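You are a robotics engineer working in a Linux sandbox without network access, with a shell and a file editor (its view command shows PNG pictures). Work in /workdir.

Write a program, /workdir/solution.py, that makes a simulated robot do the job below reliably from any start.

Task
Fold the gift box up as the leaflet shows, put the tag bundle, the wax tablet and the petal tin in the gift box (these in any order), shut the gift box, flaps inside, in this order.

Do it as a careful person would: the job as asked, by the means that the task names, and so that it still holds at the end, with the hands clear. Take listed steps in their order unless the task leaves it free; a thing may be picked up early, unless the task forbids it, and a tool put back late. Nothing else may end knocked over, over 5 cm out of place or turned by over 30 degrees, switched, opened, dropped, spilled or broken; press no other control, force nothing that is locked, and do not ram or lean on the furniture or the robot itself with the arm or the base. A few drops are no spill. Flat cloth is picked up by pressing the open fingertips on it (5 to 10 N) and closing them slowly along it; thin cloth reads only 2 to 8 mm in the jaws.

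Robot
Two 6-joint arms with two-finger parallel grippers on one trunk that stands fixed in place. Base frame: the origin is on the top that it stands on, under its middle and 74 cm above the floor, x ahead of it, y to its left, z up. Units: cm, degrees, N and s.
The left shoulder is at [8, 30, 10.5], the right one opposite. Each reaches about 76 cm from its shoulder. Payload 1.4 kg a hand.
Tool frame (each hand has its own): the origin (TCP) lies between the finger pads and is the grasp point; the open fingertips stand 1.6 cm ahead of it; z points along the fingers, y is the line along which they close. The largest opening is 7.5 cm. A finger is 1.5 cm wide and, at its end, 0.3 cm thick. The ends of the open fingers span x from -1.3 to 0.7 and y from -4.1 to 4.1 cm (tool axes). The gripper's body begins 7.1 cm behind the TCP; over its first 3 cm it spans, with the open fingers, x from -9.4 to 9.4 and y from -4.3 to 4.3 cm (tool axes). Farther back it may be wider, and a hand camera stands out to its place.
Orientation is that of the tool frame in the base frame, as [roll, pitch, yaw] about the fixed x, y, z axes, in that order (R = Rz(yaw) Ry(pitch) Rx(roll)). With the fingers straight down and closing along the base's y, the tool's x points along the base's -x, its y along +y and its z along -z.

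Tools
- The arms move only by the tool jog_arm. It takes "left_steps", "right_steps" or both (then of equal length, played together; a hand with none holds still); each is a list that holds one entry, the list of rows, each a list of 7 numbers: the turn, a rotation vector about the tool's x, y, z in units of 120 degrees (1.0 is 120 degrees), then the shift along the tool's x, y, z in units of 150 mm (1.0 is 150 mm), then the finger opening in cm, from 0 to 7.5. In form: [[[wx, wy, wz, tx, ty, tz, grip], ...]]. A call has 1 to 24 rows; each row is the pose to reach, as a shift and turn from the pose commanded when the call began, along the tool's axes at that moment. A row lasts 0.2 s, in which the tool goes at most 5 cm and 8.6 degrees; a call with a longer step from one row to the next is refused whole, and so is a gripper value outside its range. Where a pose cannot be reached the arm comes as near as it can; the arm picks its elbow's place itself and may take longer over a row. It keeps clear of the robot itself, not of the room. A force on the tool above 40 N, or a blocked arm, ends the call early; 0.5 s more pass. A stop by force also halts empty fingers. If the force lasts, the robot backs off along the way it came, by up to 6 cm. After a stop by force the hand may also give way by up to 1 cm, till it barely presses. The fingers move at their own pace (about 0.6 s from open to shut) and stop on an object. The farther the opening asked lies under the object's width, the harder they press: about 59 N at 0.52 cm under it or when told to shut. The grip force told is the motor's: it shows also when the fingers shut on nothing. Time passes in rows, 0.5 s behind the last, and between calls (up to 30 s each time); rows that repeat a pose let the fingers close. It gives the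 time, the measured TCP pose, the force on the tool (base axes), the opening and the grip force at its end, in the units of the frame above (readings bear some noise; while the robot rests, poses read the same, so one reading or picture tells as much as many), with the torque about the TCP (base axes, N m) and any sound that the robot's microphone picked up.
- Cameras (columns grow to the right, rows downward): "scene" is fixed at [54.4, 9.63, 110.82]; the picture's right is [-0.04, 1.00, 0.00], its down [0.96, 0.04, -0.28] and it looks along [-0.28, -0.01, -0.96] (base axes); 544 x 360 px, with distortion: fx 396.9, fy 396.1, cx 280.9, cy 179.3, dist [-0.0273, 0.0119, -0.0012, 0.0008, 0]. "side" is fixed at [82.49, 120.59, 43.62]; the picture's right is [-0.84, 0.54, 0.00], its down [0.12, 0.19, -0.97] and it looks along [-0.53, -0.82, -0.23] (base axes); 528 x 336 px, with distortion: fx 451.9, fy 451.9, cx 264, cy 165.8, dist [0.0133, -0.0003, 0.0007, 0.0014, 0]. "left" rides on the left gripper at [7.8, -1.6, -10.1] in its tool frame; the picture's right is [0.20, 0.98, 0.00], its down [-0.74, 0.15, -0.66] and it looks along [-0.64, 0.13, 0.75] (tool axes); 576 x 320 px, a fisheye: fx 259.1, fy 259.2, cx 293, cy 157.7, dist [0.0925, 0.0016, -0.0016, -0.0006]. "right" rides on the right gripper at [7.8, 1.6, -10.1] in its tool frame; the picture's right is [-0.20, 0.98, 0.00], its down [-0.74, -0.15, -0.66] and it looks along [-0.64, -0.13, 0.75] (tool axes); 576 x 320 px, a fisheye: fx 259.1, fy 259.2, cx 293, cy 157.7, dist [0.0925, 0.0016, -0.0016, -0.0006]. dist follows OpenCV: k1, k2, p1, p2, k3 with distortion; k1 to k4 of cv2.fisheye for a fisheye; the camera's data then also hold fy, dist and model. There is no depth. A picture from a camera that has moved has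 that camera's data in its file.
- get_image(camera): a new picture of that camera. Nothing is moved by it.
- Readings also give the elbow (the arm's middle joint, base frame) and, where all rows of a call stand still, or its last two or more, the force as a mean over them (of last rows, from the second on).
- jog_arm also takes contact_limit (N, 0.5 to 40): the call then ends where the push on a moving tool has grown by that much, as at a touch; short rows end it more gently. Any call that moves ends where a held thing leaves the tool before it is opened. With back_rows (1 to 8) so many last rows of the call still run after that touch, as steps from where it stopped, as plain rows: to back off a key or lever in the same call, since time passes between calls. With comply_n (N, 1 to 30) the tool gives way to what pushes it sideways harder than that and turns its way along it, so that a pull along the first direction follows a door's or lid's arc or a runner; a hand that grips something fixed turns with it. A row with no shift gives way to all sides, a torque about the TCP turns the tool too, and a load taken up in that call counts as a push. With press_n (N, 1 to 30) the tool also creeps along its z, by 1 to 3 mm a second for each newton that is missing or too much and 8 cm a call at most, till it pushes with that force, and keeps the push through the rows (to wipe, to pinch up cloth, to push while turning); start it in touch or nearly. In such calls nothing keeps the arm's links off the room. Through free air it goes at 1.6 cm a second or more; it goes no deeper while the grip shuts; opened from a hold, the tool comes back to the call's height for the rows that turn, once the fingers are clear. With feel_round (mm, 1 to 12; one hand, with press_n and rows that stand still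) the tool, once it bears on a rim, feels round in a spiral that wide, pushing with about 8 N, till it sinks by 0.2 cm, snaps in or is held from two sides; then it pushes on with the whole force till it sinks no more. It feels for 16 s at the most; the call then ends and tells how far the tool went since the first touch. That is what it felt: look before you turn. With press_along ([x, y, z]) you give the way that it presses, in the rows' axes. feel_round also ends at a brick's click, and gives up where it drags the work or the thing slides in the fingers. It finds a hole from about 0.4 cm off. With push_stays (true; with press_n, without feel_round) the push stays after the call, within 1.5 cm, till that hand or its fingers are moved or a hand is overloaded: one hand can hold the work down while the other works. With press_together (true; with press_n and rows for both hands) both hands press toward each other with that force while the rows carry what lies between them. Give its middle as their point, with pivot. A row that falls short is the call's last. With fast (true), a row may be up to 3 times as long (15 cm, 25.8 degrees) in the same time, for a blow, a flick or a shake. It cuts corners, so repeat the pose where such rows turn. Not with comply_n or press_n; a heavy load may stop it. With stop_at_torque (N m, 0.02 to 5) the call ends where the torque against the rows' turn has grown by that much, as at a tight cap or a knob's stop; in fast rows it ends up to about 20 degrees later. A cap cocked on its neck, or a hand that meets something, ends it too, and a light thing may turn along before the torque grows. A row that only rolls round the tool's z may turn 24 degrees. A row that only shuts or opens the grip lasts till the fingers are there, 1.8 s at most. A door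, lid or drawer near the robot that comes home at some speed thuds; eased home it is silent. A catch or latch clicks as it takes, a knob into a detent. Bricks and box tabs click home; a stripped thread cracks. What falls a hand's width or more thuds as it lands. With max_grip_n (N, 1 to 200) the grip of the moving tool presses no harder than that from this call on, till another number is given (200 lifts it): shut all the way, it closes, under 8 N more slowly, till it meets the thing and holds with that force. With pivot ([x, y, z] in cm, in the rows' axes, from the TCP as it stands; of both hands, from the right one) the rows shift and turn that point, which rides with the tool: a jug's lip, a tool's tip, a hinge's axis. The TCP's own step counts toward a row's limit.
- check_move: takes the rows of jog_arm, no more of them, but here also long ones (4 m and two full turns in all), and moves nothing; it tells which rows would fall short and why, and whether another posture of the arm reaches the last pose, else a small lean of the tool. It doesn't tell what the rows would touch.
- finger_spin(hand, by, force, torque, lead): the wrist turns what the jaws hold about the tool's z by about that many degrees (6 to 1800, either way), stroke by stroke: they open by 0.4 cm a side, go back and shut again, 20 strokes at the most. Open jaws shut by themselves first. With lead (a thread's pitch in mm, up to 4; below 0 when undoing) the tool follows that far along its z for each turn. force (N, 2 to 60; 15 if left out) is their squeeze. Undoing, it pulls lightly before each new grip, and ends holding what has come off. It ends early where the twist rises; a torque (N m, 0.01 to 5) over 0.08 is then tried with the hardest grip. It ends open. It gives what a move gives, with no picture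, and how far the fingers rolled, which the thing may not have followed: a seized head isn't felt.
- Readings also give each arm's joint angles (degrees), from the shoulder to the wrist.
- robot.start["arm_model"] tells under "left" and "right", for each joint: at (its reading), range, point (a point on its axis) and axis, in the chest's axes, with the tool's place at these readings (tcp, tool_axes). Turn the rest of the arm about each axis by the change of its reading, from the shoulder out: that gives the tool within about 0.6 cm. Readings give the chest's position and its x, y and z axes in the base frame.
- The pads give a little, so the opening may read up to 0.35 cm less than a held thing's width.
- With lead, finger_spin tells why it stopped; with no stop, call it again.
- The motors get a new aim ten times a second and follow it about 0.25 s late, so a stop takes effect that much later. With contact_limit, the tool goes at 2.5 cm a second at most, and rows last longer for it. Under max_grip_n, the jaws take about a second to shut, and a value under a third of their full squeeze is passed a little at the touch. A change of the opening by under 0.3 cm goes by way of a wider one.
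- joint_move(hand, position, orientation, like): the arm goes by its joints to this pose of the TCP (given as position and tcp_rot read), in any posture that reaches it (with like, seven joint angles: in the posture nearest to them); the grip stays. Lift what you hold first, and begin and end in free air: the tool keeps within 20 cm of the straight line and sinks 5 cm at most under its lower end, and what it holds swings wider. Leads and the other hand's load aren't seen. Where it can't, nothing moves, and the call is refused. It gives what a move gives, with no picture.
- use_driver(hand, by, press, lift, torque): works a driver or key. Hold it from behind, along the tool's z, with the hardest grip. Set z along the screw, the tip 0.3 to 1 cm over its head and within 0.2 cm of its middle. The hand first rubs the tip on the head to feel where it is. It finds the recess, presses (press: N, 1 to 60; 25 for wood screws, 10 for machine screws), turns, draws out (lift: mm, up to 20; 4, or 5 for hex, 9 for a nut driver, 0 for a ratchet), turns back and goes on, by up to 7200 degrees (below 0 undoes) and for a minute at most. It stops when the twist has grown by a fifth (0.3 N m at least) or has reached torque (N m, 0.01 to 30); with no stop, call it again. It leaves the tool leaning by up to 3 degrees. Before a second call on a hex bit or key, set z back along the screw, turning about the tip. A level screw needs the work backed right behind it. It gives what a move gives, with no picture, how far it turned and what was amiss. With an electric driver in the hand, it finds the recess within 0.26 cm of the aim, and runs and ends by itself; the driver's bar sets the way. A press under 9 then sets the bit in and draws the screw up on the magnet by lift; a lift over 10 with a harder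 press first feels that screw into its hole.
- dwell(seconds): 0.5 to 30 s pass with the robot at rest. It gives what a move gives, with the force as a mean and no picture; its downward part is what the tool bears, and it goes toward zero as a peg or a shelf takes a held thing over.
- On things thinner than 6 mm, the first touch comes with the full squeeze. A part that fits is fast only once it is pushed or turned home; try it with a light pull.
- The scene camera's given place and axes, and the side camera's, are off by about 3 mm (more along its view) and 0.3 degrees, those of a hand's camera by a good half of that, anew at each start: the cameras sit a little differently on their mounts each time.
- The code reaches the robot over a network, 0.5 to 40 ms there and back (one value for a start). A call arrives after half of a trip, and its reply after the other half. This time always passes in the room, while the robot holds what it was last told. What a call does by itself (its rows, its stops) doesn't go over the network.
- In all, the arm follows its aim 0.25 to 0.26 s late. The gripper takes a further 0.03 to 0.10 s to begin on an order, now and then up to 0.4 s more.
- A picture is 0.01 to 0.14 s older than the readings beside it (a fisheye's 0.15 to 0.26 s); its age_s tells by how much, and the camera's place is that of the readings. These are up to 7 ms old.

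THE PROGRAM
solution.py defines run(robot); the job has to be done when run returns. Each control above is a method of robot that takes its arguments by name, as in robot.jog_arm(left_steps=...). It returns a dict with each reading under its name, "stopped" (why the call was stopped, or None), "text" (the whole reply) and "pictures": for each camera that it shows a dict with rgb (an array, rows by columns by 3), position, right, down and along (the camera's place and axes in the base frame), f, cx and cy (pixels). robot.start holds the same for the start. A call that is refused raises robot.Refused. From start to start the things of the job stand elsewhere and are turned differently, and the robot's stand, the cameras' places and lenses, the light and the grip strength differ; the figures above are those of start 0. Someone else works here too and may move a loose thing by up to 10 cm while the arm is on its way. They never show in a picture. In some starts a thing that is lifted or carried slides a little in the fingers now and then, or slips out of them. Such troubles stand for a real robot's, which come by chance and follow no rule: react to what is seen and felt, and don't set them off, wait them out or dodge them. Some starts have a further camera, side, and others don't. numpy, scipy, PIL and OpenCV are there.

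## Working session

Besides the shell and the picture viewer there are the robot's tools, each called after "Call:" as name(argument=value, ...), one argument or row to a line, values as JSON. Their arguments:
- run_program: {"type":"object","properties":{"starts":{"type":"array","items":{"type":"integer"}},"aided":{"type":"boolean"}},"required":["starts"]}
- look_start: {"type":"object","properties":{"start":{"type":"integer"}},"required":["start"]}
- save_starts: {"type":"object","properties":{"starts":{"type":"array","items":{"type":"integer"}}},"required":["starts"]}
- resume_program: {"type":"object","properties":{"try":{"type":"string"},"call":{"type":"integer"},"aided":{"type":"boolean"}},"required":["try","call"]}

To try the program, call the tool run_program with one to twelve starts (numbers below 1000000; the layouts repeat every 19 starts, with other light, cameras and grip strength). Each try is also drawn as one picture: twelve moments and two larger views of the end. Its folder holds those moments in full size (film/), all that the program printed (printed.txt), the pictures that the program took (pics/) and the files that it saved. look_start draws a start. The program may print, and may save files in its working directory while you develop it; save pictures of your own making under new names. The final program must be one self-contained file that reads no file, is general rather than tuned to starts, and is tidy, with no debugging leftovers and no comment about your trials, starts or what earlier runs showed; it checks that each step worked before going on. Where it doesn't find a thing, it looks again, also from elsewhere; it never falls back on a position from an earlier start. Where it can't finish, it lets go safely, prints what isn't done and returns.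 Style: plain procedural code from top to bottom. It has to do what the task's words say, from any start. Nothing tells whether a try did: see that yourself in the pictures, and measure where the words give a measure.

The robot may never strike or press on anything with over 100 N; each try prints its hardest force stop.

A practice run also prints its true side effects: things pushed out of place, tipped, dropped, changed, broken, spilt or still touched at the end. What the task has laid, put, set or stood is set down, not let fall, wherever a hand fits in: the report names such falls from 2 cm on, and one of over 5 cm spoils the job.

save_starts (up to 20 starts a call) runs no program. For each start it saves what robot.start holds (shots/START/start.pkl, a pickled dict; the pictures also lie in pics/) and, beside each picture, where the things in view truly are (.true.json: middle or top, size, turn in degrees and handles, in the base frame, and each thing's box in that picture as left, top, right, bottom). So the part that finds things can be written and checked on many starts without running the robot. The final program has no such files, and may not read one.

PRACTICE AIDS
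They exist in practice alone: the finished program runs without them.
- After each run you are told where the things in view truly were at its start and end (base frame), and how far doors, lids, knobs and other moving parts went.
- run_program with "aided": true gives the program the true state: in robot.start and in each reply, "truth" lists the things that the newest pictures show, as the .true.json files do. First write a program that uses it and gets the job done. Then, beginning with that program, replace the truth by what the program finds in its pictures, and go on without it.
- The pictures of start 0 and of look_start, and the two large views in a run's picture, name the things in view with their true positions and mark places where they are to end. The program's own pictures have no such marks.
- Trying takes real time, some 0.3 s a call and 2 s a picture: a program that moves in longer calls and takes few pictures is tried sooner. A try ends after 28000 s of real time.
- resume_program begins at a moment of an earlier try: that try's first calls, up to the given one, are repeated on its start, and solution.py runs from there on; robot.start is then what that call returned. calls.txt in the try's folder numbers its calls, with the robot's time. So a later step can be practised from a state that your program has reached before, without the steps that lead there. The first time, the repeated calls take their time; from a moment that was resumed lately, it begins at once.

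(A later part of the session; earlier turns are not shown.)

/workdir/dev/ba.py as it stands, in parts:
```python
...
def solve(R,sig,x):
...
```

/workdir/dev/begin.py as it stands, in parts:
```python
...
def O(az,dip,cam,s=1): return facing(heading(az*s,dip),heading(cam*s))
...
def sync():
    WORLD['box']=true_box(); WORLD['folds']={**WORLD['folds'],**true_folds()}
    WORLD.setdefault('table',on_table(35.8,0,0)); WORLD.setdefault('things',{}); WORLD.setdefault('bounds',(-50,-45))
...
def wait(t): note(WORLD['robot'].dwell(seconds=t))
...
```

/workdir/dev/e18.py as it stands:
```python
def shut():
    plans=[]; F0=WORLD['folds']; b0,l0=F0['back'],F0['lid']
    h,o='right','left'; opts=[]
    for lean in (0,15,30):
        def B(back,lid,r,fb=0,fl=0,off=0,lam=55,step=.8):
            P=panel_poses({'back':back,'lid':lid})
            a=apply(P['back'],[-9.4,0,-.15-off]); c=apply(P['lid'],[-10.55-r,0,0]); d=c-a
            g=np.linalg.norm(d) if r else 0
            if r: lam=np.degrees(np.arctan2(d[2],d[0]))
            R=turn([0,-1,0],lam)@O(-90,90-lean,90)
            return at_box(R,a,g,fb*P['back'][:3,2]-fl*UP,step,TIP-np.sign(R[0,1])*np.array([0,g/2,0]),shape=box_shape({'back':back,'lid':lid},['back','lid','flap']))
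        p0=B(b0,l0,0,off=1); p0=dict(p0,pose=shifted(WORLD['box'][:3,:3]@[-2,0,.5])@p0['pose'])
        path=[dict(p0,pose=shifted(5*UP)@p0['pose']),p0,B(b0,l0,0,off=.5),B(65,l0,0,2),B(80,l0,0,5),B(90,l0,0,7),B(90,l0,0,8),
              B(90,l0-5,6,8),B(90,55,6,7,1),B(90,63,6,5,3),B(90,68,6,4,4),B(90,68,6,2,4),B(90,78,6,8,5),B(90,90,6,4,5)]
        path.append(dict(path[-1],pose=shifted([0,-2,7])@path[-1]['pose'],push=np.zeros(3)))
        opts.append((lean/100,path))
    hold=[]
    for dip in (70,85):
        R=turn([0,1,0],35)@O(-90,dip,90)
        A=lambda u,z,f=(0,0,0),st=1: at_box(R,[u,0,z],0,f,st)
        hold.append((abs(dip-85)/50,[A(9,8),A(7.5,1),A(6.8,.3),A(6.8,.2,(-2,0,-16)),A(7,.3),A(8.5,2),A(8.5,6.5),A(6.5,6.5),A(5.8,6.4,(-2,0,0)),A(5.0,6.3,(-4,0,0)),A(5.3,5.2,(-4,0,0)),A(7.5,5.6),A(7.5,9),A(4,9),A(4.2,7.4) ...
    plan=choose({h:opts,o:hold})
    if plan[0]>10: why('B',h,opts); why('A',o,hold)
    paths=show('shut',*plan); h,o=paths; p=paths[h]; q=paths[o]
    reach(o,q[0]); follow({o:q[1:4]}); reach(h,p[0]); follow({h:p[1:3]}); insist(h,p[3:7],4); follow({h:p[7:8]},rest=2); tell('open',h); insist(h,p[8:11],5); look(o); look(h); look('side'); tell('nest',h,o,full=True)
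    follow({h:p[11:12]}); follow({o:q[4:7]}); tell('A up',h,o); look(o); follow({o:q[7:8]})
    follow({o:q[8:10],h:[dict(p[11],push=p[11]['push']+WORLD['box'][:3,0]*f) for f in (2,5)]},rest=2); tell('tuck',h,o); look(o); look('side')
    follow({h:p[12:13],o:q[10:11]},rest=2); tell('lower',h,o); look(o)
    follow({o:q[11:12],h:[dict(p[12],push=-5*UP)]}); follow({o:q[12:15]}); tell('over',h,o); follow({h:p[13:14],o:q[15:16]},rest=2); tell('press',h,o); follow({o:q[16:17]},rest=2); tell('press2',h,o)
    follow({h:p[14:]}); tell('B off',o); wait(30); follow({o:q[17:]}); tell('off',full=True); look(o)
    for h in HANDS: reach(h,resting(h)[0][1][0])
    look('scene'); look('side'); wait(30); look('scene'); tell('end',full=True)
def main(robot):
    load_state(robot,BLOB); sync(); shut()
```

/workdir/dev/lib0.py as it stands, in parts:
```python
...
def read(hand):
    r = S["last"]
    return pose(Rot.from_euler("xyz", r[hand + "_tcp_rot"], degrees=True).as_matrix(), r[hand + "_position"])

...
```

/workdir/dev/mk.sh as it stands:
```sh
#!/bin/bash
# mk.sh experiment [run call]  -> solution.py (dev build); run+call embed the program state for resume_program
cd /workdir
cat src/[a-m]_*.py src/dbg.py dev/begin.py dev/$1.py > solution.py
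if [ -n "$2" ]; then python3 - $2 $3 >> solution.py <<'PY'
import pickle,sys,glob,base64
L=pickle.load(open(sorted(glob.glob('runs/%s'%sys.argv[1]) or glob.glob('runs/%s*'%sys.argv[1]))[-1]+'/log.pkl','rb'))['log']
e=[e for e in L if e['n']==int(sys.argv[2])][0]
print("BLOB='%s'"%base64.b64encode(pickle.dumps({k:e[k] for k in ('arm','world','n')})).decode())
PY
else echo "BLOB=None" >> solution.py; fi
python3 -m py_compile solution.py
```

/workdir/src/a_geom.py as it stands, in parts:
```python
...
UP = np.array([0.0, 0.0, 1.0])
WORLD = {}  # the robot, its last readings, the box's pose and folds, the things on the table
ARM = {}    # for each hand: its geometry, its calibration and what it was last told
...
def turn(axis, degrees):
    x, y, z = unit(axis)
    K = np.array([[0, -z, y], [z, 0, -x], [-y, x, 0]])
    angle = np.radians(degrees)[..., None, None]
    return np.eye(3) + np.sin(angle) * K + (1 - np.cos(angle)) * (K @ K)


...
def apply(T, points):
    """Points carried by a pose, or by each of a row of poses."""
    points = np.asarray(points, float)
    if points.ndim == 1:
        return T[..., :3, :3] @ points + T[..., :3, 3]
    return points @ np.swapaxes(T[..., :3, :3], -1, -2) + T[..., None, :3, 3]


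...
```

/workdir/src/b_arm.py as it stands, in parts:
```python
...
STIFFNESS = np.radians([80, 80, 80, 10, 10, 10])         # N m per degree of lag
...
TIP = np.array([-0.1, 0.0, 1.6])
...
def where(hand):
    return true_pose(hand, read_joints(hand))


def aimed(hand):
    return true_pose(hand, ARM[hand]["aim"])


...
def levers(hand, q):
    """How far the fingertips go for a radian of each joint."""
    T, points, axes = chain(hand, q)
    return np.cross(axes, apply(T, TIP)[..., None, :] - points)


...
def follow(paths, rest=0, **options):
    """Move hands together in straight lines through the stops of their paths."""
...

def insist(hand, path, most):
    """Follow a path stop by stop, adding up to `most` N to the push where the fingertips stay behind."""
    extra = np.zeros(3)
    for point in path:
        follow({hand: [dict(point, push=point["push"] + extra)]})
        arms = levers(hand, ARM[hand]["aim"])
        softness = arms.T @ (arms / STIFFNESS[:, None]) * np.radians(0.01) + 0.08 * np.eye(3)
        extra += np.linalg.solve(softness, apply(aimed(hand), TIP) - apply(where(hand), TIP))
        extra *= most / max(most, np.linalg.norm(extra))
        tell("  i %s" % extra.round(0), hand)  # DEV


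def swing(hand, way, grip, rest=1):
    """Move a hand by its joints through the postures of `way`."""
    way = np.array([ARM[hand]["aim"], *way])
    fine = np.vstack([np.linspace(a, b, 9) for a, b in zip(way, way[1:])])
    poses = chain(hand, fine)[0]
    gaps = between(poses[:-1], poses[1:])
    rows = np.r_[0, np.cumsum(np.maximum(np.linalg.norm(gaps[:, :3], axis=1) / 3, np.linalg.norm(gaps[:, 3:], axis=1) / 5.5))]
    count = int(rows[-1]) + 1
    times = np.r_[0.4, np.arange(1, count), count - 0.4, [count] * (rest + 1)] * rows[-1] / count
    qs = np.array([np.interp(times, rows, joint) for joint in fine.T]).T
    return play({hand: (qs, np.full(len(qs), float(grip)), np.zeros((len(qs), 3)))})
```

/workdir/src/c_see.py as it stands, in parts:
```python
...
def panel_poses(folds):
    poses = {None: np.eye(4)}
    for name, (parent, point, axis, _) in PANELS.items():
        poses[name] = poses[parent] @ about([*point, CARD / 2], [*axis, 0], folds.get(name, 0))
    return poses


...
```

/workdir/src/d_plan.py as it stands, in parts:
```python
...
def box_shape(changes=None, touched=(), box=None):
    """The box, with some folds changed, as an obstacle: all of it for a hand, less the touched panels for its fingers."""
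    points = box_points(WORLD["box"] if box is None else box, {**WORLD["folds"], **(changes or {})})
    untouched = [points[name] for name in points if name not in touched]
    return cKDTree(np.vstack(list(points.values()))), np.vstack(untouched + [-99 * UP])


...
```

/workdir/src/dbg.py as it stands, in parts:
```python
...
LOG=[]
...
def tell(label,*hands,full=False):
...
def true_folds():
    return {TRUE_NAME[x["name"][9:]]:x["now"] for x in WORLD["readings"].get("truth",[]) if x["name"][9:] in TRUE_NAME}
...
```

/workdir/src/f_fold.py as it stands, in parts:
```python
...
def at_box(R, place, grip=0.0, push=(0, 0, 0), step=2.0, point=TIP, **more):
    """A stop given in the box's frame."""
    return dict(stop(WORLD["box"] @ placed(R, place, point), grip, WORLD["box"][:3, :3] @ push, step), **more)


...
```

```bash
cd /workdir && python3 - <<'E'
s=open('src/b_arm.py').read()
a=s.index('def insist'); b=s.index('def swing')
s=s[:a]+'''def insist(paths, most):
    """Follow paths stop by stop, adding up to `most` N to the push where the fingertips stay behind."""
    extra = {hand: np.zeros(3) for hand in paths}
    for points in zip(*paths.values()):
        follow({hand: [dict(point, push=point["push"] + extra[hand])] for hand, point in zip(paths, points)})
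        for hand in paths:
            arms = levers(hand, ARM[hand]["aim"])
            softness = arms.T @ (arms / STIFFNESS[:, None]) * np.radians(0.01) + 0.08 * np.eye(3)
            extra[hand] += np.linalg.solve(softness, apply(aimed(hand), TIP) - apply(where(hand), TIP))
            extra[hand] *= most / max(most, np.linalg.norm(extra[hand]))
        tell("  i", *paths)  # DEV


'''+s[b:]
open('src/b_arm.py','w').write(s)
s=open('dev/e18.py').read()
s=s.replace("A(7.5,1),A(6.8,.3),A(6.8,.2,(-2,0,-16)),A(7,.3),A(8.5,2)","A(8,3.8),A(6.7,3.8),A(6.7,3.8),A(6.7,3.8),A(8.5,4)")
s=s.replace("insist(h,p[3:7],4);","Q=lambda fs:[dict(q[3],push=-f*WORLD['box'][:3,0]) for f in fs]; insist({h:p[3:7],o:Q([2,5,7,8])},4);")
s=s.replace("insist(h,p[8:11],5)","insist({h:p[8:11],o:Q([7,5,4])},5)").replace("fb*P['back'][:3,2]-fl*UP","fb*np.array([1,0,0])-fl*UP").replace("follow({h:p[11:12]}); follow({o:q[4:7]})","follow({h:p[11:12],o:q[4:5]}); follow({o:q[5:7]})")
open('dev/e18.py','w').write(s)
E
dev/mk.sh e18 031 333 && python3 dev/dry.py 031 333
```

```text
PLAN shut 0.70 | r az-0 dip35 cam90 | l az-171 dip55 cam93 | gap 2.5
```

Call:
resume_program(
  try="031_start0",
  call=333,
  aided=true,
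)

```text
start 0: the program ran to its end; ended at 1142 s after 38 calls; force stops 0; side effects: none; picture: runs/033_start0/film.png
truly, at the start (base frame, cm): gift box middle [18.3, 0.5, 0.2], turned 89.0 degrees; tag bundle middle [12.6, -19.4, 0.8], turned -97.0 degrees; gift box inside top [18.2, 0.5, 0.3], turned 89.0 degrees; wax tablet middle [27.2, -32.1, 0.8], turned 33.0 degrees; petal tin middle [31.2, 24.4, 0.9], turned -63.0 degrees; gift box right front ear middle [27.2, 11.7, 0.2], turned to -0.0 degrees (shut 90.0, open 0.0); gift box left front ear middle [26.8, -10.9, 0.2], turned to -0.0 degrees (shut 90.0, open 0.0); gift box right side middle [18.5, 11.8, 0.2], turned to 0.0 degrees (shut 90.0, open 0.0); gift box left side middle [18.1, -10.8, 0.2], turned to 0.0 degrees (shut 90.0, open 0.0); gift box inner wall middle [31.7, 0.3, 0.2], turned to 0.0 degrees (shut 90.0, open 0.0); gift box wall top middle [29.2, 0.3, 0.2], turned to -0.0 degrees (shut 90.0, open 0.0); gift box front wall middle [26.8, 0.4, 0.2], turned to -0.0 degrees (shut 90.0, open 0.0); gift box right back ear middle [10.2, 12.0, 0.2], turned to 0.0 degrees (shut 90.0, open 0.0); gift box left back ear middle [9.8, -10.6, 0.2], turned to 0.0 degrees (shut 90.0, open 0.0); gift box back wall middle [9.9, 0.7, 0.2], turned to -0.0 degrees (shut 90.0, open 0.0); gift box right lid wing middle [1.9, 11.1, 0.2], turned to 0.0 degrees (shut 90.0, open 0.0)
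truly, at the end (base frame, cm): gift box middle [19.4, 15.3, 0.2], turned -173.0 degrees; tag bundle middle [12.6, -19.4, 0.8], turned -97.0 degrees; gift box inside top [19.4, 15.2, 0.3], turned -173.0 degrees; wax tablet middle [27.2, -32.1, 0.8], turned 33.0 degrees; petal tin middle [31.2, 24.4, 0.9], turned -63.0 degrees; gift box left lid wing middle [29.0, 8.9, 9.3], turned to 83.5 degrees (shut 90.0, open 0.0); gift box left side middle [28.5, 16.4, 2.3], turned to 88.6 degrees (shut 90.0, open 0.0); gift box wall top middle [18.7, 21.2, 4.5], turned to 80.7 degrees (shut 90.0, open 0.0); gift box lid flap middle [20.2, 8.1, 15.2], turned to 75.5 degrees (shut 90.0, open 0.0); gift box front wall middle [18.7, 21.6, 2.3], turned to 89.4 degrees (shut 90.0, open 0.0); gift box inner wall middle [18.7, 20.9, 2.5], turned to 98.2 degrees (shut 90.0, open 0.0); gift box left back ear middle [26.8, 10.0, 2.4], turned to 85.0 degrees (shut 90.0, open 0.0); gift box lid middle [20.4, 6.3, 9.0], turned to 45.0 degrees (shut 90.0, open 0.0); gift box right front ear middle [12.4, 20.5, 2.2], turned to 89.6 degrees (shut 90.0, open 0.0); gift box back wall middle [20.2, 7.6, 1.7], turned to 46.4 degrees (shut 90.0, open 0.0); gift box right lid wing middle [11.4, 6.9, 9.3], turned to 84.0 degrees (shut 90.0, open 0.0)
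truly, parts that move: gift box right front ear turns from 90 (shut) to 0 (open) degrees: -0 at the start, -0 to 89.6 on the way, 89.6 at the end; gift box left front ear turns from 90 (shut) to 0 (open) degrees: -0 at the start, -0 to -0 on the way, -0 at the end; gift box right side turns from 90 (shut) to 0 (open) degrees: 0 at the start, 0 to 91.7 on the way, 91.5 at the end; gift box left side turns from 90 (shut) to 0 (open) degrees: 0 at the start, 0 to 88.7 on the way, 88.6 at the end; gift box inner wall turns from 90 (shut) to 0 (open) degrees: 0 at the start, 0 to 98.8 on the way, 98.2 at the end; gift box wall top turns from 90 (shut) to 0 (open) degrees: -0 at the start, -0 to 80.7 on the way, 80.7 at the end; gift box front wall turns from 90 (shut) to 0 (open) degrees: -0 at the start, -0 to 90.6 on the way, 89.4 at the end; gift box right back ear turns from 90 (shut) to 0 (open) degrees: 0 at the start, 0 to 88.6 on the way, 87.8 at the end
6.6 -0.1 3.9) d(-0.1 -0.1 0.0) F(2 1 -1)
[339]   i: box(-0.6 -0.0 1.0) tilt12 BW=66 | r tip(-6.3 0.2 3.5) d(0.2 0.0 0.3) F(-5 3 -1) | l tip(7.1 -0.2 4.0) d(-0.2 -0.0 0.2) F(1 1 -3)
[340]   i: box(-0.7 0.1 0.6) tilt13 BE-=85 FW=91 BW=50 | r tip(-5.9 0.1 3.1) d(-0.1 0.1 -0.2) F(-8 4 0) | l tip(7.1 -0.1 4.1) d(-0.3 0.1 0.3) F(3 3 -1)
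[341]   i: box(-0.6 0.0 0.5) tilt14 | r tip(-5.9 0.1 3.2) d(0.0 0.1 -0.1) F(-6 -1 -4) | l tip(7.1 -0.1 3.9) d(-0.3 0.1 0.1) F(5 2 1)
[342] open: box(1.4 -0.3 0.8) tilt60 BW=47 | r tip(-4.9 0.1 8.7) d(1.0 -0.3 2.5) F(-6 1 0) w7.08
   [343] the left forearm leant on something, up to 4 N
[343]   i: box(2.5 0.3 1.3) tilt68 BE+=86 BE-=84 BW=23 LID=63 | r tip(-4.6 0.1 9.5) d(1.9 0.2 3.9) F(-14 4 6) w6.98 | l tip(5.9 0.2 2.3) d(1.7 0.6 -1.5) F(10 -4 -8)
[344]   i: box(2.9 0.7 2.2) tilt59 BE+=88 BW=38 LID=49 | r tip(-5.9 0.3 7.8) d(0.8 0.7 2.5) F(-17 2 13) w6.82 | l tip(6.5 0.4 1.8) d(2.7 1.2 -2.0) F(15 -2 -8)
[345]   i: box(2.0 0.7 1.5) tilt62 FW=89 BW=40 | r tip(-5.2 -0.0 7.0) d(0.5 0.5 2.0) F(-6 1 3) w6.82 | l tip(6.4 0.2 2.4) d(1.8 1.0 -1.4) F(2 -0 -4)
[348] nest: box(0.3 0.1 0.1) tilt70 FE+=90 BE+=88 BE-=84 S+=92 S-=89 FW=89 WT=80 IW=98 BW=41 LID=48 FLAP=80 | r tip(-3.4 0.4 7.0) d(0.5 0.5 2.0) F(-6 1 3) w6.82 | l tip(8.2 0.9 2.4) d(1.7 1.1 -1.4) F(2 -0 -4)
[350] A up: box(0.9 -0.4 5.9) tilt62 LID=42 FLAP=76 | r tip(-5.2 1.0 2.9) d(-0.6 0.1 -2.2) F(2 -2 0) w6.83 | l tip(7.6 -0.4 6.5) d(0.1 0.0 -0.0) F(-3 1 -3)
[353] tuck: box(2.6 -0.4 0.1) tilt57 BW=40 LID=41 | r tip(-5.4 0.1 5.0) d(0.8 -0.3 -0.1) F(0 -0 -3) w6.82 | l tip(1.5 -0.1 6.8) d(-0.9 -0.5 0.5) F(4 3 -2)
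[356] lower: box(5.4 -0.2 1.7) tilt45 BW=42 LID=44 | r tip(-6.9 0.2 4.6) d(2.0 -0.4 0.1) F(-8 3 -2) w6.66 | l tip(-1.1 -0.1 6.0) d(-1.0 -0.4 0.7) F(-0 -0 4)
[359] over: box(9.3 -0.0 -0.1) LID=43 | r tip(-13.8 -0.1 3.6) d(-1.0 -0.1 -1.0) F(2 -1 -0) w6.69 | l tip(-5.1 0.3 7.2) d(0.1 0.3 -0.3) F(0 0 2)
[360] press: box(10.1 -0.4 2.5) BE-=86 BW=50 LID=45 | r tip(-12.4 0.7 3.4) d(1.0 -0.3 -0.5) F(-7 3 -1) w6.45 | l tip(-3.8 1.5 2.7) d(1.9 0.8 -2.3) F(-0 -1 3)
[361] press2: box(10.1 -0.4 2.4) | r tip(-12.4 0.7 3.4) d(1.0 -0.3 -0.5) F(-7 2 -1) w6.45 | l tip(-2.9 0.8 2.1) d(2.8 0.2 -2.9) F(-1 -2 0)
[362] B off: box(10.1 -0.4 2.3) BW=46 | l tip(-2.8 0.9 2.1) d(2.8 0.3 -3.0) F(-0 -1 -0)
[364] off: box(10.0 -0.4 2.1) BE+=88 BE-=85 S+=92 FW=89 WT=81 IW=98 BW=46 LID=45 FLAP=76 W+=84 W-=84
[371] end: box(10.1 -0.4 2.4) FE+=90 BE-=85 S-=89 FW=89 WT=81 IW=98 BW=46 LID=45 FLAP=76 W+=84 W-=84
```

```bash
cd /workdir && python3 - <<'E'
s=open('dev/e18.py').read()
a=s.index("        def B("); b=s.index("        path.append(dict(path[-1]")
s=s[:a]+'''        def B(back,lid,r,g,fb=0,fl=0,off=0,lam=33,step=.8):
            P=panel_poses({'back':back,'lid':lid})
            R=turn([0,-1,0],lam)@O(-90,90-lean,90)
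            return at_box(R,apply(P['lid'],[-10.55-r,0,-off]),g,[fb,0,-fl],step,TIP+np.sign(R[0,1])*np.array([0,g/2+.15,0]),shape=box_shape({'back':back,'lid':lid},['back','lid','flap']))
        path=[B(b0,l0,7,0,off=3),B(b0,l0,1,0,off=3),B(b0,l0,1,0,off=.5),B(65,l0,1,1,3),B(80,l0+3,1,2,5,2),B(90,l0+5,1.2,3,6,4),B(90,l0+8,2,4,6,5),
              B(90,58,3.2,5.5,6,4),B(90,62,4.5,6.8,5,4),B(90,66,5.5,6.8,5,4),B(90,68,6,6.8,4,4),B(90,68,6,6.8,1,4),B(90,78,6,6.6,6,5,lam=24),B(90,90,6,6.4,2,5,lam=13)]
'''+s[b:]
s=s.replace("insist({h:p[3:7],o:Q([2,5,7,8])},4); follow({h:p[7:8]},rest=2); tell('open',h); insist({h:p[8:11],o:Q([7,5,4])},5)","insist({h:p[3:11],o:Q([3,5,6,6,6,5,5,4])},5)")
open('dev/e18.py','w').write(s)
E
dev/mk.sh e18 031 333 && python3 dev/dry.py 031 333
```

```text
PLAN shut 0.67 | r az-0 dip57 cam90 | l az-171 dip55 cam93 | gap 2.9
```

Call:
resume_program(
  try="031_start0",
  call=333,
  aided=true,
)

```text
start 0: the program ran to its end; ended at 1142 s after 38 calls; force stops 0; side effects: none; picture: runs/034_start0/film.png
truly, at the start (base frame, cm): gift box middle [18.3, 0.5, 0.2], turned 89.0 degrees; tag bundle middle [12.6, -19.4, 0.8], turned -97.0 degrees; gift box inside top [18.2, 0.5, 0.3], turned 89.0 degrees; wax tablet middle [27.2, -32.1, 0.8], turned 33.0 degrees; petal tin middle [31.2, 24.4, 0.9], turned -63.0 degrees; gift box right front ear middle [27.2, 11.7, 0.2], turned to -0.0 degrees (shut 90.0, open 0.0); gift box left front ear middle [26.8, -10.9, 0.2], turned to -0.0 degrees (shut 90.0, open 0.0); gift box right side middle [18.5, 11.8, 0.2], turned to 0.0 degrees (shut 90.0, open 0.0); gift box left side middle [18.1, -10.8, 0.2], turned to 0.0 degrees (shut 90.0, open 0.0); gift box inner wall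 middle [31.7, 0.3, 0.2], turned to 0.0 degrees (shut 90.0, open 0.0); gift box wall top middle [29.2, 0.3, 0.2], turned to -0.0 degrees (shut 90.0, open 0.0); gift box front wall middle [26.8, 0.4, 0.2], turned to -0.0 degrees (shut 90.0, open 0.0); gift box right back ear middle [10.2, 12.0, 0.2], turned to 0.0 degrees (shut 90.0, open 0.0); gift box left back ear middle [9.8, -10.6, 0.2], turned to 0.0 degrees (shut 90.0, open 0.0); gift box back wall middle [9.9, 0.7, 0.2], turned to -0.0 degrees (shut 90.0, open 0.0); gift box right lid wing middle [1.9, 11.1, 0.2], turned to 0.0 degrees (shut 90.0, open 0.0)
truly, at the end (base frame, cm): gift box middle [19.0, 14.7, 0.2], turned -175.0 degrees; tag bundle middle [12.6, -19.4, 0.8], turned -97.0 degrees; gift box inside top [19.0, 14.6, 0.3], turned -175.0 degrees; wax tablet middle [27.2, -32.1, 0.8], turned 33.0 degrees; petal tin middle [31.2, 24.4, 0.9], turned -63.0 degrees; gift box left lid wing middle [28.4, 9.0, 9.3], turned to 84.0 degrees (shut 90.0, open 0.0); gift box left side middle [28.1, 15.6, 2.3], turned to 88.6 degrees (shut 90.0, open 0.0); gift box wall top middle [18.4, 20.7, 4.5], turned to 80.6 degrees (shut 90.0, open 0.0); gift box lid flap middle [19.5, 8.9, 15.2], turned to 75.8 degrees (shut 90.0, open 0.0); gift box front wall middle [18.4, 21.0, 2.3], turned to 89.4 degrees (shut 90.0, open 0.0); gift box inner wall middle [18.4, 20.3, 2.5], turned to 98.4 degrees (shut 90.0, open 0.0); gift box left back ear middle [26.3, 9.3, 2.4], turned to 85.7 degrees (shut 90.0, open 0.0); gift box lid middle [19.7, 6.5, 9.2], turned to 45.4 degrees (shut 90.0, open 0.0); gift box right front ear middle [12.1, 20.1, 2.2], turned to 89.6 degrees (shut 90.0, open 0.0); gift box back wall middle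 [19.7, 7.2, 1.9], turned to 51.6 degrees (shut 90.0, open 0.0); gift box right lid wing middle [10.7, 7.3, 9.3], turned to 80.2 degrees (shut 90.0, open 0.0)
truly, parts that move: gift box right front ear turns from 90 (shut) to 0 (open) degrees: -0 at the start, -0 to 89.6 on the way, 89.6 at the end; gift box left front ear turns from 90 (shut) to 0 (open) degrees: -0 at the start, -0 to -0 on the way, -0 at the end; gift box right side turns from 90 (shut) to 0 (open) degrees: 0 at the start, 0 to 91.7 on the way, 91.5 at the end; gift box left side turns from 90 (shut) to 0 (open) degrees: 0 at the start, 0 to 88.6 on the way, 88.6 at the end; gift box inner wall turns from 90 (shut) to 0 (open) degrees: 0 at the start, 0 to 98.8 on the way, 98.4 at the end; gift box wall top turns from 90 (shut) to 0 (open) degrees: -0 at the start, -0 to 80.6 on the way, 80.6 at the end; gift box front wall turns from 90 (shut) to 0 (open) degrees: -0 at the start, -0 to 90.6 on the way, 89.4 at the end; gift box right back ear turns from 90 (shut) to 0 (open) degrees: 0 at the start, 0 to 115.5 on the way, 88 at the end
4 -0.1 0.2) F(-6 4 -1) w0.88 | l tip(6.5 0.0 3.9) d(-0.1 -0.0 0.1) F(1 -0 -2)
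[339]   i: BE-=88 BW=79 LID=48 | r tip(-7.3 0.1 4.7) d(0.3 -0.0 0.0) F(-5 3 0) w1.99 | l tip(6.5 0.1 3.9) d(-0.1 0.0 0.1) F(2 4 -2)
[340]   i: BW=86 W+=83 | r tip(-6.9 0.1 4.6) d(-0.0 -0.0 0.1) F(-9 3 3) w2.94 | l tip(6.4 0.1 3.9) d(-0.2 0.0 0.1) F(3 6 -2)
[341]   i: box(0.1 -0.1 0.5) BE-=90 FW=91 BW=90 LID=43 W+=82 | r tip(-6.9 0.1 4.4) d(-0.3 -0.0 -0.2) F(-8 3 3) w4.03 | l tip(6.4 0.0 4.0) d(-0.1 -0.0 0.2) F(1 -2 -1)
[342]   i: box(0.4 -0.1 0.5) BE+=90 BE-=90 | r tip(-7.5 0.2 4.1) d(-1.1 0.1 -0.6) F(-14 3 3) w5.51 | l tip(6.4 0.0 3.9) d(0.0 0.1 0.1) F(6 2 3)
[343]   i: box(0.9 0.1 -0.2) BE+=95 BE-=95 S-=89 | r tip(-7.9 0.2 3.9) d(-1.7 0.3 -0.9) F(-19 2 2) w6.69 | l tip(6.3 0.1 3.4) d(0.6 0.2 -0.4) F(10 -0 5)
[344]   i: box(1.3 0.1 0.2) BE+=106 BE-=106 BW=91 W+=80 | r tip(-7.9 0.2 4.0) d(-2.3 0.2 -0.9) F(-25 2 5) w6.65 | l tip(6.3 0.2 3.4) d(0.9 0.4 -0.4) F(12 -4 7)
[345]   i: box(1.3 0.1 0.2) BE+=114 BE-=114 LID=42 | r tip(-7.8 0.2 4.0) d(-2.8 0.3 -0.9) F(-27 2 8) w6.64 | l tip(6.3 0.2 3.5) d(0.8 0.4 -0.4) F(16 1 9)
[348] nest: box(1.3 0.1 0.2) BE+=114 BE-=114 S+=92 S-=89 FW=91 WT=80 IW=99 BW=92 LID=42 FLAP=76 W+=80 | r tip(-7.8 0.2 4.0) d(-2.8 0.3 -0.9) F(-27 2 8) w6.64 | l tip(6.3 0.2 3.5) d(0.8 0.4 -0.4) F(16 1 9)
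[350] A up: box(6.8 0.2 0.4) BE+=88 BE-=86 FW=89 BW=56 LID=46 | r tip(-11.4 0.1 3.8) d(-0.9 0.2 -1.1) F(-4 1 1) w6.80 | l tip(1.8 -0.3 6.5) d(0.2 -0.0 0.0) F(-2 0 -4)
[353] tuck: box(8.4 0.0 0.6) BW=55 | r tip(-11.2 -0.3 4.9) d(1.0 -0.4 -0.0) F(-1 -2 -3) w6.80 | l tip(-4.4 -0.3 7.0) d(-0.9 -0.2 0.6) F(3 3 -2)
[356] lower: box(9.5 0.1 1.0) BW=53 LID=48 FLAP=79 | r tip(-11.6 -0.3 4.3) d(1.5 -0.5 -0.1) F(-4 2 -2) w6.56 | l tip(-5.3 -0.5 6.1) d(-1.1 -0.5 0.8) F(-0 1 4)
[359] over: box(9.5 0.1 0.9) BW=52 LID=45 FLAP=76 | r tip(-14.2 0.2 3.5) d(-1.1 0.0 -1.0) F(4 -3 0) w6.56 | l tip(-5.0 0.2 7.2) d(0.3 0.2 -0.2) F(-0 1 2)
[360] press: box(9.5 0.0 1.0) FE+=90 | r tip(-13.1 0.1 2.7) d(-0.1 -0.1 -1.2) F(-6 3 -2) w6.42 | l tip(-3.2 0.8 2.8) d(1.9 0.7 -2.3) F(-0 1 3)
[361] press2: box(9.5 0.0 1.0) | r tip(-13.1 0.1 2.7) d(-0.1 -0.1 -1.2) F(-5 4 -2) w6.42 | l tip(-2.3 0.4 2.1) d(2.8 0.4 -2.9) F(-0 -3 -1)
[362] B off: box(9.5 0.0 1.0) | l tip(-2.3 0.4 2.1) d(2.9 0.4 -2.9) F(-1 -3 0)
[364] off: box(9.5 0.0 0.9) BE+=88 BE-=86 S+=92 FW=89 WT=81 IW=98 BW=52 LID=45 FLAP=76 W+=80 W-=84
[371] end: box(9.5 0.0 0.9) FE+=90 BE-=86 S-=89 FW=89 WT=81 IW=98 BW=52 LID=45 FLAP=76 W+=80 W-=84
```

```bash
cd /workdir && grep carried runs/031*/printed.txt; python3 - <<'E'
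s=open('dev/e18.py').read()
s=s.replace("def shut():","def shut(pre=False):")
s=s.replace("        path.append(dict(path[-1]","""        if pre: path=[B(b0,l0,15,0,off=3.5,lam=25),B(b0,l0,7,0,off=3,lam=45),B(b0,l0,6,0,off=1,lam=45),B(35,42,6,0,1,lam=45),B(50,48,5.5,0,3),B(65,52,5,0,4,1),B(65,52,5,0,5,2),B(30,35,6,0,off=1,lam=45)]
        else: path[:4]=[B(b0,l0,7,0,off=3,lam=45),B(b0,l0,2.5,0,off=2,lam=45),B(b0,l0,1.5,0,off=.5,lam=45),B(55,l0,1.5,0,3,lam=40)]
        path.append(dict(path[-1]""")
s=s.replace("insist({h:p[3:11]","""
    if pre:
        insist({h:p[3:7],o:Q([1,3,4,5])},3); wait(20); follow({h:p[7:8],o:Q([0])}); follow({h:p[8:],o:q[:1]}); tell('pre',full=True); sync(); return
    insist({h:p[3:11]""").replace("    follow({h:p[11:12]","    if true_folds().get('lid',60)<55 and LOG[-1]['r'].get('time'): return\n    follow({h:p[11:12]").replace("sync(); shut()","sync(); shut(1); shut()")
open('dev/e18.py','w').write(s)
E
N=$(grep carried runs/031*/printed.txt | sed 's/\[\([0-9]*\).*/\1/'); dev/mk.sh e18 031 $N && python3 dev/dry.py 031 $N
```

```text
[298] carried: box(-0.2 0.5 -0.7) BE+=82 BE-=82 S+=88 S-=88 FW=90 WT=78 IW=101 BW=15 LID=33 W+=84 W-=84
PLAN shut 0.90 | r az-0 dip45 cam90 joints 1.4 itself 0.7 | l az-171 dip55 cam93 | gap 9.3
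WHY B r 14.5 c=0.15 itself 0.1 palm -1.2 [ -5 -34 154  42  45  12] [ 18 -35 163  16  56  40]
WHY B r 27.4 c=0.00 itself 0.7 palm -0.9 fingers -1.5 [ -2 -13 144  51  45   1] [ 14 -13 151  27  47  25]
WHY A l 0.0 c=0.00  [ 28 -15 132  45  61  32] [ 30 -10 139  33  62  35]
WHY A l 0.1 c=0.30  [ 35 -29 143  35  74  44] [ 36 -25 151  23  75  45]
PLAN shut 15.06 | r az-21 dip43 cam79 joints 1.2 itself 0.1 palm -1.2 | l az-171 dip55 cam93 | gap 2.9Traceback (most recent call last):
  File "/workdir/dev/dry.py", line 32, in <module>
    G['main'](r)
    ~~~~~~~~~^^^
  File "solution.py", line 951, in main
    load_state(robot,BLOB); sync(); shut(1); shut()
                                             ~~~~^^
  File "solution.py", line 937, in shut
    paths=show('shut',*plan); h,o=paths; p=paths[h]; q=paths[o]
  File "solution.py", line 866, in show
    print(out); assert cost<10; return paths
                       ^^^^^^^
AssertionError
```

```bash
cd /workdir && sed -i "s/tell('pre',full=True); sync()/tell('pre',full=True); WORLD['folds'].update(back=33,lid=36); sync()/" dev/e18.py && dev/mk.sh e18 031 298 && python3 dev/dry.py 031 298
```

```text
PLAN shut 0.90 | r az-0 dip45 cam90 joints 1.4 itself 0.7 | l az-171 dip55 cam93 | gap 9.3
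PLAN shut 1.24 | r az-0 dip45 cam90 palm 0.5 | l az-171 dip55 cam93 | gap 2.9
```

Call:
resume_program(
  try="031_start0",
  call=298,
  aided=true,
)

```text
start 0: the program crashed; ended at 966 s after 12 calls; force stops 0; side effects: none; picture: runs/035_start0/film.png
truly, at the start (base frame, cm): gift box middle [18.3, 0.5, 0.2], turned 89.0 degrees; tag bundle middle [12.6, -19.4, 0.8], turned -97.0 degrees; gift box inside top [18.2, 0.5, 0.3], turned 89.0 degrees; wax tablet middle [27.2, -32.1, 0.8], turned 33.0 degrees; petal tin middle [31.2, 24.4, 0.9], turned -63.0 degrees; gift box right front ear middle [27.2, 11.7, 0.2], turned to -0.0 degrees (shut 90.0, open 0.0); gift box left front ear middle [26.8, -10.9, 0.2], turned to -0.0 degrees (shut 90.0, open 0.0); gift box right side middle [18.5, 11.8, 0.2], turned to 0.0 degrees (shut 90.0, open 0.0); gift box left side middle [18.1, -10.8, 0.2], turned to 0.0 degrees (shut 90.0, open 0.0); gift box inner wall middle [31.7, 0.3, 0.2], turned to 0.0 degrees (shut 90.0, open 0.0); gift box wall top middle [29.2, 0.3, 0.2], turned to -0.0 degrees (shut 90.0, open 0.0); gift box front wall middle [26.8, 0.4, 0.2], turned to -0.0 degrees (shut 90.0, open 0.0); gift box right back ear middle [10.2, 12.0, 0.2], turned to 0.0 degrees (shut 90.0, open 0.0); gift box left back ear middle [9.8, -10.6, 0.2], turned to 0.0 degrees (shut 90.0, open 0.0); gift box back wall middle [9.9, 0.7, 0.2], turned to -0.0 degrees (shut 90.0, open 0.0); gift box right lid wing middle [1.9, 11.1, 0.2], turned to 0.0 degrees (shut 90.0, open 0.0)
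truly, at the end (base frame, cm): gift box middle [20.6, -0.5, 0.2], turned 179.0 degrees; tag bundle middle [12.6, -19.4, 0.8], turned -97.0 degrees; gift box inside top [20.6, -0.7, 0.3], turned 179.0 degrees; wax tablet middle [27.2, -32.1, 0.8], turned 33.0 degrees; petal tin middle [31.2, 24.4, 0.9], turned -63.0 degrees; gift box wall top middle [20.7, 5.4, 4.5], turned to 78.1 degrees (shut 90.0, open 0.0); gift box front wall middle [20.7, 5.8, 2.3], turned to 89.5 degrees (shut 90.0, open 0.0); gift box inner wall middle [20.7, 5.1, 2.5], turned to 100.7 degrees (shut 90.0, open 0.0); gift box left front ear middle [27.2, 5.3, 2.4], turned to 89.5 degrees (shut 90.0, open 0.0); gift box right side middle [11.4, -0.3, 2.3], turned to 88.5 degrees (shut 90.0, open 0.0); gift box left side middle [29.8, -0.7, 2.3], turned to 88.5 degrees (shut 90.0, open 0.0); gift box right back ear middle [13.7, -6.6, 2.4], turned to 82.0 degrees (shut 90.0, open 0.0); gift box left back ear middle [27.2, -6.9, 2.4], turned to 82.5 degrees (shut 90.0, open 0.0); gift box lid flap middle [20.2, -17.7, 11.3], turned to 75.3 degrees (shut 90.0, open 0.0); gift box lid middle [20.3, -14.8, 5.6], turned to 32.8 degrees (shut 90.0, open 0.0); gift box back wall middle [20.4, -8.9, 0.7], turned to 15.1 degrees (shut 90.0, open 0.0)
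truly, parts that move: gift box right front ear turns from 90 (shut) to 0 (open) degrees: -0 at the start, -0 to -0 on the way, -0 at the end; gift box left front ear turns from 90 (shut) to 0 (open) degrees: -0 at the start, -0 to 89.5 on the way, 89.5 at the end; gift box right side turns from 90 (shut) to 0 (open) degrees: 0 at the start, 0 to 88.5 on the way, 88.5 at the end; gift box left side turns from 90 (shut) to 0 (open) degrees: 0 at the start, 0 to 88.5 on the way, 88.5 at the end; gift box inner wall turns from 90 (shut) to 0 (open) degrees: 0 at the start, 0 to 102.1 on the way, 100.7 at the end; gift box wall top turns from 90 (shut) to 0 (open) degrees: -0 at the start, -0 to 78.4 on the way, 78.1 at the end; gift box front wall turns from 90 (shut) to 0 (open) degrees: -0 at the start, -0 to 89.6 on the way, 89.5 at the end; gift box right back ear turns from 90 (shut) to 0 (open) degrees: 0 at the start, 0 to 82.2 on the way, 82 at the end
PLAN shut 0.90 | r az-0 dip45 cam90 joints 1.4 itself 0.7 | l az-171 dip55 cam93 | gap 9.3
   [301] right hand short: row 1 (row 1: the arm would meet the other arm; short by 0.4 cm and 2.0 degrees); the right forearm leant on something, up to 5 N
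   [302] right hand short: row 1 (row 1: the arm would meet the other arm; short by 3.9 cm and 7.0 degrees); the right forearm leant on something, up to 5 N
   [303] right hand short: row 1 (row 1: the arm would meet the other arm; short by 1.4 cm and 3.0 degrees); the left forearm leant on something, up to 5 N
   [304] the left forearm leant on something, up to 4 N
[304]   i: BE+=82 BE-=82 S+=88 S-=88 FW=90 WT=78 IW=101 BW=15 LID=33 W+=84 W-=84 | r tip(0.2 0.4 9.2) d(11.5 0.5 0.9) F(5 -1 2) | l tip(6.5 -0.0 3.9) d(-0.2 0.1 0.1) F(2 2 -1)
[305]   i: | r tip(-2.4 0.0 7.0) d(6.1 0.0 -1.9) F(4 1 2) | l tip(6.5 -0.1 3.9) d(-0.2 -0.1 0.1) F(0 2 -2)
[306]   i: tilt1 | r tip(-4.2 0.6 4.6) d(1.8 0.6 -3.8) F(6 -1 2) | l tip(6.5 -0.1 4.2) d(-0.2 -0.1 0.3) F(-1 0 -2)
[307]   i: box(-0.2 -0.0 0.1) | r tip(-4.1 0.6 4.7) d(1.8 0.5 -3.8) F(-3 4 -4) | l tip(6.6 -0.2 4.1) d(-0.3 -0.2 0.3) F(2 4 0)
[310] pre: box(-0.3 -0.1 -0.4) BE+=82 BE-=82 S+=88 S-=88 FW=90 WT=78 IW=101 BW=15 LID=33 FLAP=75 W+=84
WHY B r 24.9 c=0.15 itself -0.1 palm -1.2 [ -6 -34 155  43  45  11] [ 17 -35 163  17  55  39]
WHY B r 27.6 c=0.00 itself 0.5 palm -0.9 fingers -1.5 [ -3 -13 144  51  45   0] [ 13 -14 151  27  47  24]
WHY A l 0.0 c=0.00  [ 28 -14 132  45  61  33] [ 30  -9 139  33  62  35]
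WHY A l 0.1 c=0.30  [ 35 -28 142  34  74  44] [ 36 -24 150  22  75  45]
PLAN shut inf
Traceback (most recent call last):
  File "solution.py", line 897, in run
    try: main(robot)
         ~~~~^^^^^^^
  File "solution.py", line 951, in main
    load_state(robot,BLOB); sync(); shut(1); shut()
                                             ~~~~^^
  File "solution.py", line 937, in shut
    paths=show('shut',*plan); h,o=paths; p=paths[h]; q=paths[o]
  File "solution.py", line 866, in show
    print(out); assert cost<10; return paths
                       ^^^^^^^
AssertionError
```

```bash
cd /workdir && sed -i "s/reach(o,q\[0\]); follow({o:q\[1:4\]}); reach(h,p\[0\]);/reach(h,p[0]); reach(o,q[0]); follow({o:q[1:4]});/" dev/e18.py && dev/mk.sh e18 031 298
```

```text
(no output)
```

Call:
resume_program(
  try="031_start0",
  call=298,
  aided=true,
)

```text
start 0: the program crashed; ended at 977 s after 12 calls; force stops 0; side effects: none; picture: runs/036_start0/film.png
truly, at the start (base frame, cm): gift box middle [18.3, 0.5, 0.2], turned 89.0 degrees; tag bundle middle [12.6, -19.4, 0.8], turned -97.0 degrees; gift box inside top [18.2, 0.5, 0.3], turned 89.0 degrees; wax tablet middle [27.2, -32.1, 0.8], turned 33.0 degrees; petal tin middle [31.2, 24.4, 0.9], turned -63.0 degrees; gift box right front ear middle [27.2, 11.7, 0.2], turned to -0.0 degrees (shut 90.0, open 0.0); gift box left front ear middle [26.8, -10.9, 0.2], turned to -0.0 degrees (shut 90.0, open 0.0); gift box right side middle [18.5, 11.8, 0.2], turned to 0.0 degrees (shut 90.0, open 0.0); gift box left side middle [18.1, -10.8, 0.2], turned to 0.0 degrees (shut 90.0, open 0.0); gift box inner wall middle [31.7, 0.3, 0.2], turned to 0.0 degrees (shut 90.0, open 0.0); gift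 box wall top middle [29.2, 0.3, 0.2], turned to -0.0 degrees (shut 90.0, open 0.0); gift box front wall middle [26.8, 0.4, 0.2], turned to -0.0 degrees (shut 90.0, open 0.0); gift box right back ear middle [10.2, 12.0, 0.2], turned to 0.0 degrees (shut 90.0, open 0.0); gift box left back ear middle [9.8, -10.6, 0.2], turned to 0.0 degrees (shut 90.0, open 0.0); gift box back wall middle [9.9, 0.7, 0.2], turned to -0.0 degrees (shut 90.0, open 0.0); gift box right lid wing middle [1.9, 11.1, 0.2], turned to 0.0 degrees (shut 90.0, open 0.0)
truly, at the end (base frame, cm): gift box middle [21.0, 0.3, 0.2], turned 180.0 degrees; tag bundle middle [12.6, -19.4, 0.8], turned -97.0 degrees; gift box inside top [21.0, 0.1, 0.3], turned 180.0 degrees; wax tablet middle [27.2, -32.1, 0.8], turned 33.0 degrees; petal tin middle [31.2, 24.4, 0.9], turned -63.0 degrees; gift box lid flap middle [20.9, -14.6, 13.1], turned to 75.3 degrees (shut 90.0, open 0.0); gift box wall top middle [21.0, 6.2, 4.5], turned to 78.1 degrees (shut 90.0, open 0.0); gift box front wall middle [21.0, 6.5, 2.3], turned to 89.5 degrees (shut 90.0, open 0.0); gift box inner wall middle [21.0, 5.8, 2.5], turned to 100.7 degrees (shut 90.0, open 0.0); gift box lid middle [20.9, -12.8, 6.9], turned to 34.3 degrees (shut 90.0, open 0.0); gift box right front ear middle [14.5, 6.2, 2.4], turned to 89.5 degrees (shut 90.0, open 0.0); gift box right lid wing middle [12.1, -11.6, 7.9], turned to 83.9 degrees (shut 90.0, open 0.0); gift box left lid wing middle [29.8, -11.7, 8.0], turned to 84.0 degrees (shut 90.0, open 0.0); gift box right side middle [11.8, 0.3, 2.3], turned to 88.5 degrees (shut 90.0, open 0.0); gift box left side middle [30.2, 0.2, 2.3], turned to 88.5 degrees (shut 90.0, open 0.0); gift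 box back wall middle [21.0, -8.0, 1.1], turned to 24.9 degrees (shut 90.0, open 0.0)
truly, parts that move: gift box right front ear turns from 90 (shut) to 0 (open) degrees: -0 at the start, -0 to 89.5 on the way, 89.5 at the end; gift box left front ear turns from 90 (shut) to 0 (open) degrees: -0 at the start, -0 to 89.5 on the way, 89.5 at the end; gift box right side turns from 90 (shut) to 0 (open) degrees: 0 at the start, 0 to 88.5 on the way, 88.5 at the end; gift box left side turns from 90 (shut) to 0 (open) degrees: 0 at the start, 0 to 88.5 on the way, 88.5 at the end; gift box inner wall turns from 90 (shut) to 0 (open) degrees: 0 at the start, 0 to 100.7 on the way, 100.7 at the end; gift box wall top turns from 90 (shut) to 0 (open) degrees: -0 at the start, -0 to 78.1 on the way, 78.1 at the end; gift box front wall turns from 90 (shut) to 0 (open) degrees: -0 at the start, -0 to 89.5 on the way, 89.5 at the end; gift box right back ear turns from 90 (shut) to 0 (open) degrees: 0 at the start, 0 to 87 on the way, 82.2 at the end
PLAN shut 0.90 | r az-0 dip45 cam90 joints 1.4 itself 0.7 | l az-171 dip55 cam93 | gap 9.3
[304]   i: tilt1 FE-=90 BE+=82 S+=88 FW=90 WT=78 IW=101 BW=32 LID=43 FLAP=75 W+=84 W-=84 | r tip(-11.5 0.2 8.4) d(-0.0 0.1 0.1) F(-3 -1 -3) | l tip(6.6 0.0 3.6) d(0.1 0.1 -0.2) F(-0 2 -2)
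[305]   i: box(-0.2 -0.3 3.5) tilt6 BE+=85 BE-=85 BW=50 LID=50 | r tip(-7.6 0.7 9.2) d(0.7 -0.1 0.4) F(-3 3 -3) | l tip(6.8 -0.0 3.9) d(-0.1 0.1 0.1) F(1 2 -5)
[306]   i: box(-0.0 -0.3 2.5) tilt1 BE+=87 BE-=87 BW=62 LID=56 | r tip(-6.0 0.6 8.1) d(-0.0 0.1 -0.3) F(-6 4 -2) | l tip(6.5 0.0 4.1) d(-0.2 0.1 0.3) F(4 4 -2)
[307]   i: box(-0.2 -0.4 2.1) tilt2 BW=64 | r tip(-5.7 0.7 8.4) d(0.1 0.0 -0.1) F(-3 -0 -4) | l tip(6.6 0.0 4.1) d(-0.3 -0.1 0.3) F(1 2 2)
[310] pre: box(0.5 -0.4 0.5) FE-=90 S+=88 S-=88 FW=90 WT=78 IW=101 BW=25 LID=34 FLAP=75 W+=84 W-=84
WHY B r 13.9 c=0.15 palm -1.2 [  1 -35 151  41  47  20] [ 21 -33 160  16  57  42]
WHY B r 14.2 c=0.00 palm -1.3 fingers 0.7 [  1 -15 140  52  45   6] [ 47  -1 106  63  81  52]
WHY A l 0.0 c=0.00  [ 26 -15 132  46  61  32] [ 29 -10 139  33  62  34]
WHY A l 0.1 c=0.30  [ 33 -29 143  35  74  43] [ 36 -24 151  22  75  45]
PLAN shut 14.42 | r az-21 dip43 cam79 palm -1.2 | l az-171 dip55 cam93 | gap 2.9
Traceback (most recent call last):
  File "solution.py", line 897, in run
    try: main(robot)
         ~~~~^^^^^^^
  File "solution.py", line 951, in main
    load_state(robot,BLOB); sync(); shut(1); shut()
                                             ~~~~^^
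  File "solution.py", line 937, in shut
    paths=show('shut',*plan); h,o=paths; p=paths[h]; q=paths[o]
  File "solution.py", line 866, in show
    print(out); assert cost<10; return paths
                       ^^^^^^^
AssertionError
```

```bash
cd /workdir && sed -i "s/,shape=box_shape({'back':back,'lid':lid},\['back','lid','flap'\]))/)/; s/shut(1); shut()/shut()/" dev/e18.py && dev/mk.sh e18 036 310 && python3 dev/dry.py 036 310
```

```text
PLAN shut 0.64 | r az-0 dip45 cam90 | l az-171 dip55 cam93 | gap 2.9
```

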